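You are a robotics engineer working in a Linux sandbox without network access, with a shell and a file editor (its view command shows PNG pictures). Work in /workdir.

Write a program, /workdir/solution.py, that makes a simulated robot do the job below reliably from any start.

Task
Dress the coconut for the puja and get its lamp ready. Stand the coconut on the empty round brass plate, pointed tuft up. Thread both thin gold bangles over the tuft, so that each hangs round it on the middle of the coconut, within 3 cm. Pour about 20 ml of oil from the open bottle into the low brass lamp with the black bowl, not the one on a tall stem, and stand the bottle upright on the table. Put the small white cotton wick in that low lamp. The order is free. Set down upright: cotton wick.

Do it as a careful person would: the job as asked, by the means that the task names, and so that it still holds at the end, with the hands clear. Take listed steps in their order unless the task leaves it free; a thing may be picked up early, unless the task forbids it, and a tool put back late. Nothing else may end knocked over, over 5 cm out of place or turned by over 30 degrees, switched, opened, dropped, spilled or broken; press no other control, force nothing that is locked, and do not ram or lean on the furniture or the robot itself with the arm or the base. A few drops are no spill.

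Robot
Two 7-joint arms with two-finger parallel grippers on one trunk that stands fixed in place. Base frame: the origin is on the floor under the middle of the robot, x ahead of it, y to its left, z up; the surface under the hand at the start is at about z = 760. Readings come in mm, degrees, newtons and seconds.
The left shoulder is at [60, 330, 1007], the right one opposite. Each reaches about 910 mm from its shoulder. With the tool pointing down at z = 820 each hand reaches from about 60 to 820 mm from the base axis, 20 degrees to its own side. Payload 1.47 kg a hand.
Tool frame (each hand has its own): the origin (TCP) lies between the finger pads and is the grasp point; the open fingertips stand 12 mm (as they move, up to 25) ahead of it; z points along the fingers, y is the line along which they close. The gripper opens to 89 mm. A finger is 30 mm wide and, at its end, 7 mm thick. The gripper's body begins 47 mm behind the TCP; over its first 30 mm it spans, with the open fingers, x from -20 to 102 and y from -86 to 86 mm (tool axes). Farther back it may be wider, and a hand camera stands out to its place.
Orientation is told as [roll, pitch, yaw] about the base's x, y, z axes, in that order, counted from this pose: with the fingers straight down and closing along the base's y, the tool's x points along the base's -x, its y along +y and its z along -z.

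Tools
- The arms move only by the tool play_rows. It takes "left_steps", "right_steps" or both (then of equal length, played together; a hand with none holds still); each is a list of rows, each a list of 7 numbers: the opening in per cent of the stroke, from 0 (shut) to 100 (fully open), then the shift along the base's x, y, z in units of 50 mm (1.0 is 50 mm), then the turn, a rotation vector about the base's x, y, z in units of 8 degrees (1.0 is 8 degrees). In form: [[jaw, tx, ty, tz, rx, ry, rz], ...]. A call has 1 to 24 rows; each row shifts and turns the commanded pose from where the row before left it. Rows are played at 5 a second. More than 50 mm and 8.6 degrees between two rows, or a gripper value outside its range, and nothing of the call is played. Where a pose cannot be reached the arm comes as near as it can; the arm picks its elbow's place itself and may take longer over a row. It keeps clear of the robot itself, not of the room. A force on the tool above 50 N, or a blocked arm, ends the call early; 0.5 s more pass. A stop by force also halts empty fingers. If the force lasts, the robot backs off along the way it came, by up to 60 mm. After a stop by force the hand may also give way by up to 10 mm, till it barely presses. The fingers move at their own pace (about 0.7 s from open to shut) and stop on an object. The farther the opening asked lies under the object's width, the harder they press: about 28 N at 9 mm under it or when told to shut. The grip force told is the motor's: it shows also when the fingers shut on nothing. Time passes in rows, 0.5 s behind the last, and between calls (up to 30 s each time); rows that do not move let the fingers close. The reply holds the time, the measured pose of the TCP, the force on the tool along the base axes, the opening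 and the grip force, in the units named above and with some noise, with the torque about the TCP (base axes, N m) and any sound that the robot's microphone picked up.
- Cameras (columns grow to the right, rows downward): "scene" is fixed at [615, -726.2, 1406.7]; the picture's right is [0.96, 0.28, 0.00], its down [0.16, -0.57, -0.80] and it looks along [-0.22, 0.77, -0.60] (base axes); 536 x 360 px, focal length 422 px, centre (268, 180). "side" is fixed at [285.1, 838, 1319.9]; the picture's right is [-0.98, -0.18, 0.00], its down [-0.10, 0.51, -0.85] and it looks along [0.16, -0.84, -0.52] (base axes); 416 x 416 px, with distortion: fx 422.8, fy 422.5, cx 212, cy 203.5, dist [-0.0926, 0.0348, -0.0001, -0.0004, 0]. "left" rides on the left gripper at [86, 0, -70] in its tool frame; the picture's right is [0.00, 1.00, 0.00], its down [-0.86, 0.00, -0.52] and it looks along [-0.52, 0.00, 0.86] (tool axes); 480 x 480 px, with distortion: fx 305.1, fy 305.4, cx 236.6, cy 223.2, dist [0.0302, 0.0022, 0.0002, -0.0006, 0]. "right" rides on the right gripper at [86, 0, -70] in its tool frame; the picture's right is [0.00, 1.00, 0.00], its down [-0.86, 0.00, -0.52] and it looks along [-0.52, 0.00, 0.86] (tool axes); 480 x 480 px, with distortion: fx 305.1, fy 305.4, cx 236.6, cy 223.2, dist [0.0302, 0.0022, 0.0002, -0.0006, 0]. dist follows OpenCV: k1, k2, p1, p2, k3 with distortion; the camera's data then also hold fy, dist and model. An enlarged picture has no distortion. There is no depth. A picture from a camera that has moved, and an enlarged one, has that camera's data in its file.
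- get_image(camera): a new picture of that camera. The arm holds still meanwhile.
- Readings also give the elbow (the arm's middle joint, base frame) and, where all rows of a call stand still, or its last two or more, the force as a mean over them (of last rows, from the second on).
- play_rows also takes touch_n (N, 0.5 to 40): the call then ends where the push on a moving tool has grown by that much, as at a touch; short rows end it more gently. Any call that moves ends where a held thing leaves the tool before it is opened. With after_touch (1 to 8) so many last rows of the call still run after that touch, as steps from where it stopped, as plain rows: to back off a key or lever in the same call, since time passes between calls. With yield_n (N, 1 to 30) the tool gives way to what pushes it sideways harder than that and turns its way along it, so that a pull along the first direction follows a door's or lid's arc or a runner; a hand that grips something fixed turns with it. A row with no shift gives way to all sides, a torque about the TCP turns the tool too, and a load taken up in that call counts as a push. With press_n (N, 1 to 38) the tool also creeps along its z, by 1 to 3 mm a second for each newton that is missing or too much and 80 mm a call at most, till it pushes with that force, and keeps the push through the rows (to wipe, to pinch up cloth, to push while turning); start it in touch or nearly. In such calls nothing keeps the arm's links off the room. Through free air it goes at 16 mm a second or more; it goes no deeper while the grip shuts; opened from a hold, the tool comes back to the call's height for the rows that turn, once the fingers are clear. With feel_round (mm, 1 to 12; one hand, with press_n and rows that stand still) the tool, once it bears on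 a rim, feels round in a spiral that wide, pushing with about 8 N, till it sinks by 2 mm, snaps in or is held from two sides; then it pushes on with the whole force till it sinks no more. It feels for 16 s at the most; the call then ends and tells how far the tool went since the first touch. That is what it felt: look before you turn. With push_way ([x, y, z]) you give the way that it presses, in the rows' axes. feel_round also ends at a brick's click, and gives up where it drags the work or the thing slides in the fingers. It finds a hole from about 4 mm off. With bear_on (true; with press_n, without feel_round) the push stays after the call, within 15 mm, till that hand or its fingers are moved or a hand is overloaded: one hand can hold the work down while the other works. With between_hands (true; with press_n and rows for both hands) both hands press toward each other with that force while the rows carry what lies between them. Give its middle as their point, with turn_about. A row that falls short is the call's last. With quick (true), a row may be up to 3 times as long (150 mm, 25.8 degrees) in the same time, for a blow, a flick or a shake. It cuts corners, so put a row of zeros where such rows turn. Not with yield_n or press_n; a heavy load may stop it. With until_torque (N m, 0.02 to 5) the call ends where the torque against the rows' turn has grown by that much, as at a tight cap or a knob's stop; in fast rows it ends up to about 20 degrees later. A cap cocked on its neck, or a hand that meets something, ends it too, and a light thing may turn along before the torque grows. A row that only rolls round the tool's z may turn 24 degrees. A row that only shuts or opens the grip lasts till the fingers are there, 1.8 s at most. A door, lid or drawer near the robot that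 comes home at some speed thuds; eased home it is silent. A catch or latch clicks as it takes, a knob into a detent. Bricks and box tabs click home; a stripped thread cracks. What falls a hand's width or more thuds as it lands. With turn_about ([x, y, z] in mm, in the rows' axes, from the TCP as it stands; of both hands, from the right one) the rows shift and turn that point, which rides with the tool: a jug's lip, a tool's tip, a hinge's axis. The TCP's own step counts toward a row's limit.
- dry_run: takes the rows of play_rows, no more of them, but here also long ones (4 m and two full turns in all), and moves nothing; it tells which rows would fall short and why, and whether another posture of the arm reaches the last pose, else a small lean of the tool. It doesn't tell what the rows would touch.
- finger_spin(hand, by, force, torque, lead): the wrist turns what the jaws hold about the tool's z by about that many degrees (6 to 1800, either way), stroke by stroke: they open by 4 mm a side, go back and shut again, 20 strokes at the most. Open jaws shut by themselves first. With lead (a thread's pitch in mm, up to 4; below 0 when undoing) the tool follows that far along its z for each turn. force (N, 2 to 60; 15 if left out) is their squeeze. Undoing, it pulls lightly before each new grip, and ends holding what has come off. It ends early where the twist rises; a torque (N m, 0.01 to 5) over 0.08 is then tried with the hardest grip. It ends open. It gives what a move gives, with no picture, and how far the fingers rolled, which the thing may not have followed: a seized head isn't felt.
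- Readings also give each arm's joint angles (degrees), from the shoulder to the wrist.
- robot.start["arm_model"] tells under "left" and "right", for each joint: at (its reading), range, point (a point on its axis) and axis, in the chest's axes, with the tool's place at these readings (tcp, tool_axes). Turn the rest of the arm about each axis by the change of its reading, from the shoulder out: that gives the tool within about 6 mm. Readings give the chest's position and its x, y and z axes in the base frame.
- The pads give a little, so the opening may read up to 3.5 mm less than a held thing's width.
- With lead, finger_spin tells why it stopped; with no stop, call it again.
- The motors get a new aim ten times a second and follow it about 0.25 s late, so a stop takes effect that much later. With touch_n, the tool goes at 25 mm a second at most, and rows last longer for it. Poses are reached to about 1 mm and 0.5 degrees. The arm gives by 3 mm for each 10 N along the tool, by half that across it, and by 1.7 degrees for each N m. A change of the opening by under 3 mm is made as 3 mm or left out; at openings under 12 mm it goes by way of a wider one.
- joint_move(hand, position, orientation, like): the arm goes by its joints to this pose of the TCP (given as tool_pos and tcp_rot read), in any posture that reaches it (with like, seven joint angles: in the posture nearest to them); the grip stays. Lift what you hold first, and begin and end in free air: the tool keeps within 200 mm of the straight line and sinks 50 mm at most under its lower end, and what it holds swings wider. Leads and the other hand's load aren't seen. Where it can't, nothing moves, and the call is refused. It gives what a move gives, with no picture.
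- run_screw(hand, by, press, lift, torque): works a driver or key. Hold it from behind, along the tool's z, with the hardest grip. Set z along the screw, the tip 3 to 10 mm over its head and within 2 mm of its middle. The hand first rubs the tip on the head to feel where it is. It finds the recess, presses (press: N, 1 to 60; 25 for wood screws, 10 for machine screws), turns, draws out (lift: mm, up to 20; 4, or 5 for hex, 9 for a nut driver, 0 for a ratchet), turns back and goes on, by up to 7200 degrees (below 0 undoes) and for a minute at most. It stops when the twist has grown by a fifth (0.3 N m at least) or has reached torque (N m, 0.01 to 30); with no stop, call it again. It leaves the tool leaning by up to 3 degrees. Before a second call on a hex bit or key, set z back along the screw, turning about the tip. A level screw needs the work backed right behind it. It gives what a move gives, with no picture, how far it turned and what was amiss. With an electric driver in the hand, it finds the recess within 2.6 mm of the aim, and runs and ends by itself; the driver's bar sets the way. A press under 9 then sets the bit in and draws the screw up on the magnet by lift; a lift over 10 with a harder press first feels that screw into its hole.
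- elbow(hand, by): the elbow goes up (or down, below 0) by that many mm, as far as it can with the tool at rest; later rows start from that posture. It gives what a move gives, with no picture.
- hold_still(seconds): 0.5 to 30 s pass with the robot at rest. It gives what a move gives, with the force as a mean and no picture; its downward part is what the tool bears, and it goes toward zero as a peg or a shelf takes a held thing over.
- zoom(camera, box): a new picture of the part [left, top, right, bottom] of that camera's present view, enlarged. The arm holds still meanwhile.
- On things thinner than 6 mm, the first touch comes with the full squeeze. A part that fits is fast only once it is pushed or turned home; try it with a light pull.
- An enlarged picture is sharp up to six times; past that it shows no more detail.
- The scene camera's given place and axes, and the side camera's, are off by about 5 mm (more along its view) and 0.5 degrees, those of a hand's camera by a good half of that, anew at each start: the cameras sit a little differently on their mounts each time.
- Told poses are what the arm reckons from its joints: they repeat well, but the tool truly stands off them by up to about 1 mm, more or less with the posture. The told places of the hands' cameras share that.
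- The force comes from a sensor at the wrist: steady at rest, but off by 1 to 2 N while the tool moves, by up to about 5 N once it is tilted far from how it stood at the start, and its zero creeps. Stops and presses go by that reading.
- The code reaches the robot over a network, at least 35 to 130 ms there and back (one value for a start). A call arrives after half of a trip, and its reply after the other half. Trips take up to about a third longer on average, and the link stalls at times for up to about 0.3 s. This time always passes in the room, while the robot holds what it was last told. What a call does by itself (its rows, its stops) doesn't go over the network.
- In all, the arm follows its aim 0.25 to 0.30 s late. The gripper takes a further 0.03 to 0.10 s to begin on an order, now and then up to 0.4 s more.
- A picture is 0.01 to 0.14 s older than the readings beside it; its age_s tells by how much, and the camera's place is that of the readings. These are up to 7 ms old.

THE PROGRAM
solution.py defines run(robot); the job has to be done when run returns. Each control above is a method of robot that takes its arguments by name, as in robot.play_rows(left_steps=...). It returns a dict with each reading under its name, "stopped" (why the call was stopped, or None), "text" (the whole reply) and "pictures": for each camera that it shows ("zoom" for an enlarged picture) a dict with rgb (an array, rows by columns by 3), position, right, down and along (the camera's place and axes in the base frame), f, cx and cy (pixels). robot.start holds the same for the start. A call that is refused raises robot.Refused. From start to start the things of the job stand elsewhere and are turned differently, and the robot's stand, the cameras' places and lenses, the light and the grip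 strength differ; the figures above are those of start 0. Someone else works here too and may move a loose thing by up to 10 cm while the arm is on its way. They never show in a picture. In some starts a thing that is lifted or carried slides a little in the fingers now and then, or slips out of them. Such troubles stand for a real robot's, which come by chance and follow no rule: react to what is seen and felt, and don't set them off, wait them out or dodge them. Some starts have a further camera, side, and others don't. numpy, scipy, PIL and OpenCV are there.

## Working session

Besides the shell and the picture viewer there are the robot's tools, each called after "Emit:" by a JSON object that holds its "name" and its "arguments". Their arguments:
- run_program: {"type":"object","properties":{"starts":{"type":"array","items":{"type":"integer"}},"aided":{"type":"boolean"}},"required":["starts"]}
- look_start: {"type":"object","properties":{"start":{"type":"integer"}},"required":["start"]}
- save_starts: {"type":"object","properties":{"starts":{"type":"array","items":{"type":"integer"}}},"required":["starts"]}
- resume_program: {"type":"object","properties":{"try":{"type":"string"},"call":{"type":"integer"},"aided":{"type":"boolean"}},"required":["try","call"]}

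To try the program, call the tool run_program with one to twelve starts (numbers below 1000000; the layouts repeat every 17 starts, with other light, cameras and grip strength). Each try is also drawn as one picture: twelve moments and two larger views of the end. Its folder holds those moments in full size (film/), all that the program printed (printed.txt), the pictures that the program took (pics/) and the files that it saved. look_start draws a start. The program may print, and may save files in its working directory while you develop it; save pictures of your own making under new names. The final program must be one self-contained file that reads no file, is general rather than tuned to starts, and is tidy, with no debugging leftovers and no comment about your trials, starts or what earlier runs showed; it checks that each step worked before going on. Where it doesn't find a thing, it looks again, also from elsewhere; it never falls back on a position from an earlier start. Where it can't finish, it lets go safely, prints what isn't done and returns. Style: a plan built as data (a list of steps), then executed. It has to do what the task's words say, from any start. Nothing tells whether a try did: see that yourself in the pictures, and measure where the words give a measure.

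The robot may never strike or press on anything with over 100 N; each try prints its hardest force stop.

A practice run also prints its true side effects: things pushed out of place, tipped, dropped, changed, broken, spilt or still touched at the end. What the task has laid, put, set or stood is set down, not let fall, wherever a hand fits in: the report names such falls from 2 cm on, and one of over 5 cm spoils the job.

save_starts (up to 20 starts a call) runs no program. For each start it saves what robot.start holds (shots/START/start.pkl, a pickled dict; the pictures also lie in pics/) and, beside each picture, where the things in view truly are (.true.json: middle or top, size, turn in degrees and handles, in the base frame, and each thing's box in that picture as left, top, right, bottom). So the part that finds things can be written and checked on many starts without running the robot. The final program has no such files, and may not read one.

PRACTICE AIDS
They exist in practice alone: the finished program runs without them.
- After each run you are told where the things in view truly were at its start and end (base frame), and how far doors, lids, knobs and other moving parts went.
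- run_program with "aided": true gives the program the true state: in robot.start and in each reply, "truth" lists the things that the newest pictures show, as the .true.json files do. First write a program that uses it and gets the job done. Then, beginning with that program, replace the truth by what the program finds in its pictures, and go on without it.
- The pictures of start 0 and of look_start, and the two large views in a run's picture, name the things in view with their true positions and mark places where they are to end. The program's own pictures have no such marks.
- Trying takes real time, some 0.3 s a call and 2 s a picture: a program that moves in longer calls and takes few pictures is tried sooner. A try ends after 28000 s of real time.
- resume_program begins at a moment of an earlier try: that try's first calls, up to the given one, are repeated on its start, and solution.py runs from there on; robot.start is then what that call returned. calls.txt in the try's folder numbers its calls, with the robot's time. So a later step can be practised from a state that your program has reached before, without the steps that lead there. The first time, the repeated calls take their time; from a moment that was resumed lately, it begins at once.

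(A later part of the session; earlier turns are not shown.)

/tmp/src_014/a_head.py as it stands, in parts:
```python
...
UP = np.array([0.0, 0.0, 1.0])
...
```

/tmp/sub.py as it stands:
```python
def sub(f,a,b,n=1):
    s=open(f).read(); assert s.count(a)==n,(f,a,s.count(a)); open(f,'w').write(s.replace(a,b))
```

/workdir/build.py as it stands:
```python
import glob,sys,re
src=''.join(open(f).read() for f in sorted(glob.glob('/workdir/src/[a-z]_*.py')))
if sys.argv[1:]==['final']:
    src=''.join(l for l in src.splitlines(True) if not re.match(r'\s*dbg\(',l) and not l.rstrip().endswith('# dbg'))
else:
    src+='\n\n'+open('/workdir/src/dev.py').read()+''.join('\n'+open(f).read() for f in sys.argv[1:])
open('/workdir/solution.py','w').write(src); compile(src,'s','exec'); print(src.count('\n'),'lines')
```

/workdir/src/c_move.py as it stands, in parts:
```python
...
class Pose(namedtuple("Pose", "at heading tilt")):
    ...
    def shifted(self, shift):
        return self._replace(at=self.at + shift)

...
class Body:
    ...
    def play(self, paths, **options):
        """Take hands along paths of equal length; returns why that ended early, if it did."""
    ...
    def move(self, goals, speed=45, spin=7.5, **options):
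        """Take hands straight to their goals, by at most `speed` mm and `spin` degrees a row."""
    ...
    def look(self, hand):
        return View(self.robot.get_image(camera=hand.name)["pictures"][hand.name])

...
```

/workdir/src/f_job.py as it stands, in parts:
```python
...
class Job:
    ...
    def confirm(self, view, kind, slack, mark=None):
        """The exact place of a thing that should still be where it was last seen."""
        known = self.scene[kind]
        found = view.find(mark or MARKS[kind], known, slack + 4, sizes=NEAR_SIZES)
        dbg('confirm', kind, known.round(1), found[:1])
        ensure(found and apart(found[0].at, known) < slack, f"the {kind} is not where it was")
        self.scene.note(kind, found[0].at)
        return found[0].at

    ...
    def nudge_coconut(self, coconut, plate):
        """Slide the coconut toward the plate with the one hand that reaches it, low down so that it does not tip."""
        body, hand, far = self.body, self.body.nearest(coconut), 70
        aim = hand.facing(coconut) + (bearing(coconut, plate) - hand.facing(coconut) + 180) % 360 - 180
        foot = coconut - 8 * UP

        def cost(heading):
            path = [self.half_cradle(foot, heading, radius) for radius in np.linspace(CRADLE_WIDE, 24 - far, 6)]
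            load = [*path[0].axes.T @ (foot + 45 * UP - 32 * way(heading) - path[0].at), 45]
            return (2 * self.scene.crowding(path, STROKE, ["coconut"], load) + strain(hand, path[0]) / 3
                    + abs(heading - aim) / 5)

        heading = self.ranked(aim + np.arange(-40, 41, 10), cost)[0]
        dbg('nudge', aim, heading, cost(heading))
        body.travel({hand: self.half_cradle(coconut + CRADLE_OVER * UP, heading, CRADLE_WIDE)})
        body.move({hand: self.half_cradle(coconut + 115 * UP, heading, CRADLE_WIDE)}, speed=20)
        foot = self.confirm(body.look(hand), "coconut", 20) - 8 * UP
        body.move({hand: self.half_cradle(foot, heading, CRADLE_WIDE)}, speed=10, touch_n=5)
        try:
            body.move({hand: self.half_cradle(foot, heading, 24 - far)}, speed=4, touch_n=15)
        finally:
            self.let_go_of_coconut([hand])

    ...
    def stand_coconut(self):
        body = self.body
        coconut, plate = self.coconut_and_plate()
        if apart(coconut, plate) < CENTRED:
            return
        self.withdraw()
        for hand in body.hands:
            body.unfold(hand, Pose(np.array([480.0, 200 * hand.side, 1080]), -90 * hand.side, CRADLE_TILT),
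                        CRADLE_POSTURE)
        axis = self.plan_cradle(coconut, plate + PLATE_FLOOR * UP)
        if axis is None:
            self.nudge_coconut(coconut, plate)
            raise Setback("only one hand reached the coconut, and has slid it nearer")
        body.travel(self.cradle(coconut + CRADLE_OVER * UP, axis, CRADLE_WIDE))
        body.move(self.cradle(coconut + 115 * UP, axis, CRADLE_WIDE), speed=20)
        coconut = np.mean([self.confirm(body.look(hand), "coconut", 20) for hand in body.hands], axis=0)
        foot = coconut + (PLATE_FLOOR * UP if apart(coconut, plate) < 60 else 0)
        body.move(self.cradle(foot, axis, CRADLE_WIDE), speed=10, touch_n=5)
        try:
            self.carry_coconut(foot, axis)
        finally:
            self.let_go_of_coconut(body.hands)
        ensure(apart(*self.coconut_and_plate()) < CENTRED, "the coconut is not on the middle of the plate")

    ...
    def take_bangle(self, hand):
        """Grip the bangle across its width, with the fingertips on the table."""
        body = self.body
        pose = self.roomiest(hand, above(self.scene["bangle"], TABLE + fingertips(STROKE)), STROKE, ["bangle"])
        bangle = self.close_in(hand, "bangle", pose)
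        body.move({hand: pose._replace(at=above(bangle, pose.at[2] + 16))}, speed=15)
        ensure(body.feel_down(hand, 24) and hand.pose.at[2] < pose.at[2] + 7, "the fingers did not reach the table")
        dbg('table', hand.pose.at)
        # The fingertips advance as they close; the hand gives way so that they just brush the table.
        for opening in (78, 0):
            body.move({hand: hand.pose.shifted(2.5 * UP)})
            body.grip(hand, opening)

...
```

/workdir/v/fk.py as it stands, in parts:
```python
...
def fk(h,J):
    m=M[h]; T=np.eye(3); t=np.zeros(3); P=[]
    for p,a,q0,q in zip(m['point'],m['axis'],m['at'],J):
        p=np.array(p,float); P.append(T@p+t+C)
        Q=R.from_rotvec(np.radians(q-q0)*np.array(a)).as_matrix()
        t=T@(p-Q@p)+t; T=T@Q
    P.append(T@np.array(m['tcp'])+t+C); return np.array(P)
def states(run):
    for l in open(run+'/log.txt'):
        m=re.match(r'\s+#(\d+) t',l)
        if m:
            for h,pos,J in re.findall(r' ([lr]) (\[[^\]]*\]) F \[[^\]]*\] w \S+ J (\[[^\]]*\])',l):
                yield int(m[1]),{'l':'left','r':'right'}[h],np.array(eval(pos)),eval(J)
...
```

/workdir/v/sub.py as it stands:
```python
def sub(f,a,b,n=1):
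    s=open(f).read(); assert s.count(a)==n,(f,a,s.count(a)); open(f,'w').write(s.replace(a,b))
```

View /tmp/o.png

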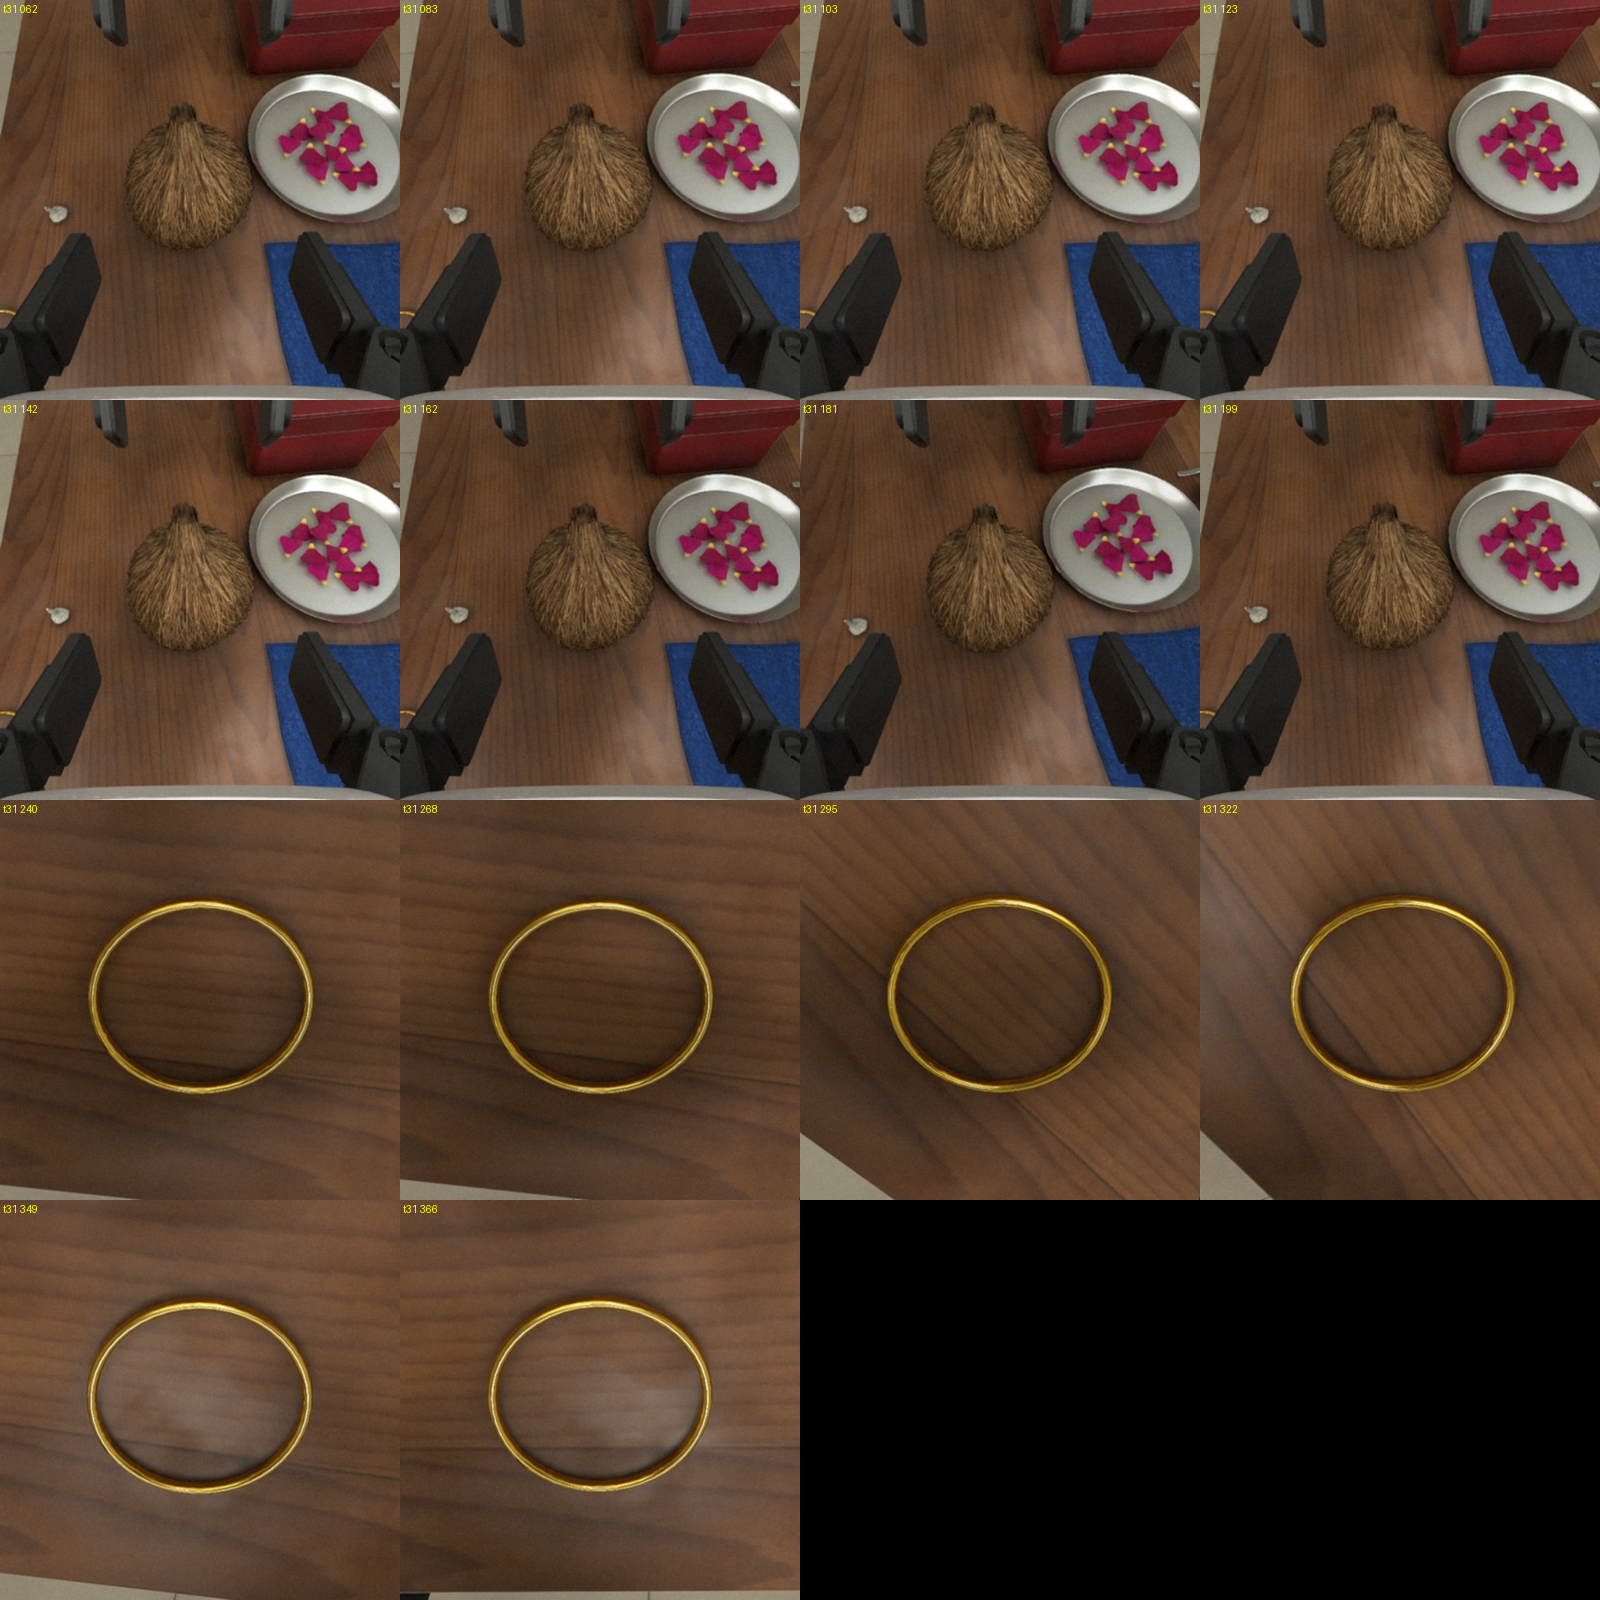

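```bash
cd /workdir && python3 - <<'E'
import sys; sys.path.insert(0,'/workdir/v')
from fk import *
for run in sorted(glob.glob('runs/016_*')):
    for H in ('left','right'):
        S=[(n,fk(h,J),p,J) for n,h,p,J in states(run) if h==H and p[2]<845 and abs(J[6])>60]
        for key in (3,4):
            n,P,p,J=min(S,key=lambda s:s[1][key][2]); print(run[5:],H,n,P[3].round(),P[4].round(),p,J)
E
grep -B9 -A2 'held thing left' runs/016_start45/log.txt runs/016_start31/log.txt | grep -v SETBACK | cut -c21-230 | head -36; grep -h '^carry at' runs/016*/log.txt | tr '\n' ' '; grep -A6 '^nudge' runs/016_start18/log.txt | head -0;  grep -A12 '^nudge' runs/016_start18/log.txt | cut -c1-150
```

```text
016_start18 left 50 [ 282.  414. 1186.] [ 545.  556. 1001.] [605.  404.5 800.4] [-19, 43, -8, 92, 54, 79, -140]
016_start18 left 23 [ 252.  385. 1228.] [484. 485. 984.] [593.8 361.9 786.5] [-14, 32, -7, 115, 73, 59, -140]
016_start18 right 62 [ 288. -141.  974.] [558.  80. 939.] [616.6 288.1 800.4] [34, 88, 34, 22, 17, 48, -77]
016_start18 right 62 [ 288. -141.  974.] [558.  80. 939.] [616.6 288.1 800.4] [34, 88, 34, 22, 17, 48, -77]
016_start31 left 19 [ 252.  416. 1217.] [ 474.  579. 1000.] [521.5 424.4 792.3] [-21, 35, -12, 107, 52, 79, -149]
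016_start31 left 23 [ 248.  384. 1231.] [480. 484. 987.] [527.2 332.7 787.2] [-14, 31, -7, 116, 57, 70, -147]
016_start31 right 364 [ 278. -187. 1150.] [440.  72. 977.] [522.8 244.8 800.1] [28, 52, 27, 86, 68, 15, -109]
016_start31 right 356 [ 280. -190. 1151.] [435.  68. 969.] [522.1 237.5 800.5] [27, 52, 28, 88, 69, 15, -110]
016_start37 left 19 [ 277.  391. 1202.] [539. 500. 996.] [569.2 339.9 792.1] [-14, 39, -7, 100, 52, 78, -144]
016_start37 left 23 [ 269.  361. 1217.] [528. 410. 985.] [562.5 248.1 786.3] [-8, 35, -2, 109, 56, 69, -143]
016_start37 right 58 [ 288. -226. 1167.] [491. -14. 973.] [558.4 161.3 800.4] [20, 48, 22, 92, 67, 29, -116]
016_start37 right 58 [ 288. -226. 1167.] [491. -14. 973.] [558.4 161.3 800.4] [20, 48, 22, 92, 67, 29, -116]
016_start45 left 50 [ 287.  391. 1190.] [ 567.  492. 1003.] [601.9 330.6 800.9] [-14, 42, -5, 93, 51, 79, -140]
016_start45 left 23 [ 259.  373. 1224.] [503. 452. 984.] [585.9 304.  786.9] [-11, 33, -5, 113, 67, 63, -141]
016_start45 right 63 [ 296. -193. 1126.] [503.  40. 963.] [592.2 215.6 800.5] [26, 57, 22, 77, 59, 24, -102]
016_start45 right 55 [ 296. -198. 1130.] [503.  31. 962.] [590.9 208.8 800.2] [25, 56, 22, 79, 60, 24, -104]
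.txt-table [ 454.7 -187.   772.2]
.txt-    #101 t163.0 1 r [454.6, -187.2, 774.5] F [-0.3, -0.1, 0.1] w 88.8 J [-37, 21, 55, 138, -32, 34, 23]
.txt-    #102 t164.7 1 r [455.0, -186.4, 777.0] F [-2.2, -0.7, 6.4] w 76.5 J [-37, 21, 55, 138, -31, 34, 22]
.txt-    #103 t166.1 1 r [454.6, -186.9, 777.4] F [0.2, -0.2, 0.1] w 78.1 J [-38, 20, 55, 138, -31, 34, 22]
.txt-    #104 t167.8 1 r [455.1, -186.7, 779.7] F [-1.7, -1.9, 8.7] w 66.9 J [-38, 20, 56, 138, -30, 34, 22]
.txt-carry at 842.2
.txt-    #105 t169.2 4 r [454.3, -187.1, 789.0] F [-0.2, -0.5, -0.1] w 66.9 J [-40, 18, 58, 138, -28, 35, 20]
.txt-    #106 t170.8 5 r [454.3, -186.2, 842.6] F [0.0, -0.1, 0.1] w 66.9 J [-53, 6, 73, 138, -9, 41, 6]
.txt-    #107 t172.2 4 r [492.3, -128.1, 841.8] F [0.0, -0.1, 0.1] w 66.9 J [-35, 24, 62, 124, -29, 48, 12]
.txt:    #108 t173.6 7 r [492.0, -128.9, 883.4] F [-0.1, -0.2, 0.2] w 0.0 J [-40, 18, 69, 122, -21, 53, 7] STOP stopped in row 3 (right hand): the held thing left the tool; the commanded pose is now the measure
.txt-    #109 t174.9 1 r [491.9, -128.8, 883.4] F [0.2, 0.0, -0.1] w 88.8 J [-40, 18, 69, 122, -21, 53, 6]
.txt-    #110 t176.5 5 r [492.2, -128.6, 964.5] F [-0.2, 0.1, -0.3] w 88.8 J [-51, 7, 79, 116, -7, 63, -3]
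.txt-    #111 t179.3 11 l [373.6, 281.3, 1142.6] F [0.5, 0.4, 1.2] w 88.8 J [-26, -66, 20, 145, 28, 63, -16] r [373.8, -279.7, 1142.6] F [0.9, 0.9, -0.4] w 88.8 J [-34, -69, 24, 145, 35, 67, -21]

.txt-confirm bangle [ 400.5 -268.5  760. ] [Sighting(score=0.9649592041969299, at=array([ 398.5, -269.5,  760. ]))]
.txt-    #303 t539.4 9 r [398.5, -270.1, 834.4] F [0.3, 0.0, 0.4] w 89.0 J [-111, 21, 119, 152, -28, 42, 20]
.txt-     #304 zoom right
.txt-confirm bangle [ 398.5 -269.5  760. ] [Sighting(score=0.9760907888412476, at=array([ 398.5, -269.5,  760. ]))]
.txt-    #305 t541.1 5 r [398.5, -270.2, 788.1] F [0.2, 0.1, 0.3] w 89.0 J [-99, 8, 106, 154, -15, 29, 11]
.txt-    #306 t544.1 16 r [399.4, -269.8, 772.4] F [0.6, 0.4, 1.7] w 89.0 J [-88, -6, 101, 154, 14, 25, -10] STOP stopped in row 12 (right hand): the force on the tool changed by as much as was asked; the comma
.txt-table [ 399.4 -269.8  772.4]
.txt-    #307 t544.9 1 r [399.1, -269.9, 774.3] F [0.3, 0.0, 0.1] w 89.0 J [-84, -5, 96, 155, 12, 25, -8]
.txt-    #308 t545.9 1 r [399.7, -268.5, 776.1] F [-2.4, 2.3, 7.4] w 79.4 J [-82, -5, 94, 154, 11, 26, -8]
.txt:    #309 t546.7 1 r [399.0, -270.4, 777.3] F [0.4, 0.0, 0.3] w 78.1 J [-77, -5, 89, 155, 10, 26, -8] STOP stopped in row 1 (right hand): the held thing left the tool; the commanded pose is now the measured
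.txt-    #310 t548.1 1 r [399.1, -270.2, 777.3] F [0.4, 0.2, 0.3] w 89.0 J [-77, -5, 89, 155, 10, 26, -8]
.txt-    #311 t550.7 10 r [399.0, -270.1, 965.5] F [0.5, 0.1, 0.2] w 89.0 J [-42, -36, 44, 140, 26, 69, -23]
.txt-    #312 t554.0 13 l [373.1, 278.7, 1142.3] F [0.0, 0.4, 0.0] w 88.3 J [-31, -69, 23, 145, 33, 66, -20] r [373.5, -279.6, 1143.2] F [1.1, 0.5, -0.6] w 89.0 J [-34, -69, 23, 144, 35, 67, -21]
carry at 812.5 carry at 812.6 carry at 812.6 carry at 812.4 carry at 812.3 carry at 792.3 carry at 792.4 carry at 842.2 carry at 792.2 nudge -95.12819104185284 -65.12819104185284 8.266038200666614
    #15 t29.2 10 l [544.8, 453.6, 964.0] F [0.4, -0.4, 0.4] w 88.9 J [-19, 12, -18, 113, 56, 78, -125]
    #16 t30.0 1 l [545.0, 453.2, 960.0] F [0.2, -0.2, 0.5] w 88.9 J [-19, 12, -17, 114, 56, 78, -126]
    #17 t31.4 4 l [545.2, 452.9, 915.0] F [0.5, -0.1, 0.9] w 88.9 J [-19, 16, -17, 116, 58, 75, -131]
     #18 get_image left
confirm coconut [576.5 386.  760. ] [Sighting(score=0.777076244354248, at=array([587. , 378.5, 760. ]))]
    #19 t37.7 20 l [555.2, 445.7, 792.4] F [0.2, 0.0, 0.6] w 88.9 J [-20, 32, -13, 114, 67, 68, -143]
    #20 t43.1 24 l [582.2, 387.8, 792.6] F [0.0, 0.9, -0.3] w 88.9 J [-16, 31, -9, 116, 71, 62, -141]
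    #21 t47.1 17 l [597.9, 353.9, 792.4] F [-0.3, 0.6, 0.3] w 88.9 J [-13, 31, -7, 115, 74, 58, -139]
    #22 t48.5 4 l [595.7, 358.9, 792.0] F [0.1, -0.4, -1.3] w 88.9 J [-13, 31, -7, 116, 73, 59, -140]
    #23 t50.3 6 l [593.8, 361.9, 786.5] F [0.7, -0.2, 0.7] w 88.9 J [-14, 32, -7, 115, 73, 59, -140]
    #24 t52.5 8 l [581.8, 388.4, 792.1] F [0.4, -0.1, 0.5] w 88.9 J [-16, 31, -9, 116, 71, 62, -141]
    #25 t55.3 11 l [582.1, 387.6, 964.3] F [0.3, -0.2, 0.3] w 88.9 J [-15, 11, -11, 115, 59, 70, -121]
```

```bash
cd /workdir && python3 - <<'E'
import sys; sys.path.insert(0,'v')
from sub import sub
j='src/f_job.py'
sub(j,'''        """The exact place of a thing that should still be where it was last seen."""
        known = self.scene[kind]
''','''        """The exact place of a thing that should still be about where it was last seen."""
        known, slack = self.scene[kind], slack + 1.5 * self.setbacks
''')
sub(j,'''        coconut = np.mean([self.confirm(body.look(hand), "coconut", 20) for hand in body.hands], axis=0)
''','''        coconut = np.mean([self.confirm(body.look(hand), "coconut", slack)   # each hand sees it a little too far off
                           for hand, slack in zip(body.hands, (24, 36))], axis=0)
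''')
sub(j,'''"coconut", 20) - 8 * UP''','''"coconut", 24) - 8 * UP''')
sub(j,'''        for opening in (78, 0):
            body.move({hand: hand.pose.shifted(2.5 * UP)})
''','''        for rise, opening in ((4, 78), (1.5, 0)):
            body.play({hand: [hand.pose.shifted(rise * UP)]})
''')
E
python3 build.py
```

```text
1098 lines
```

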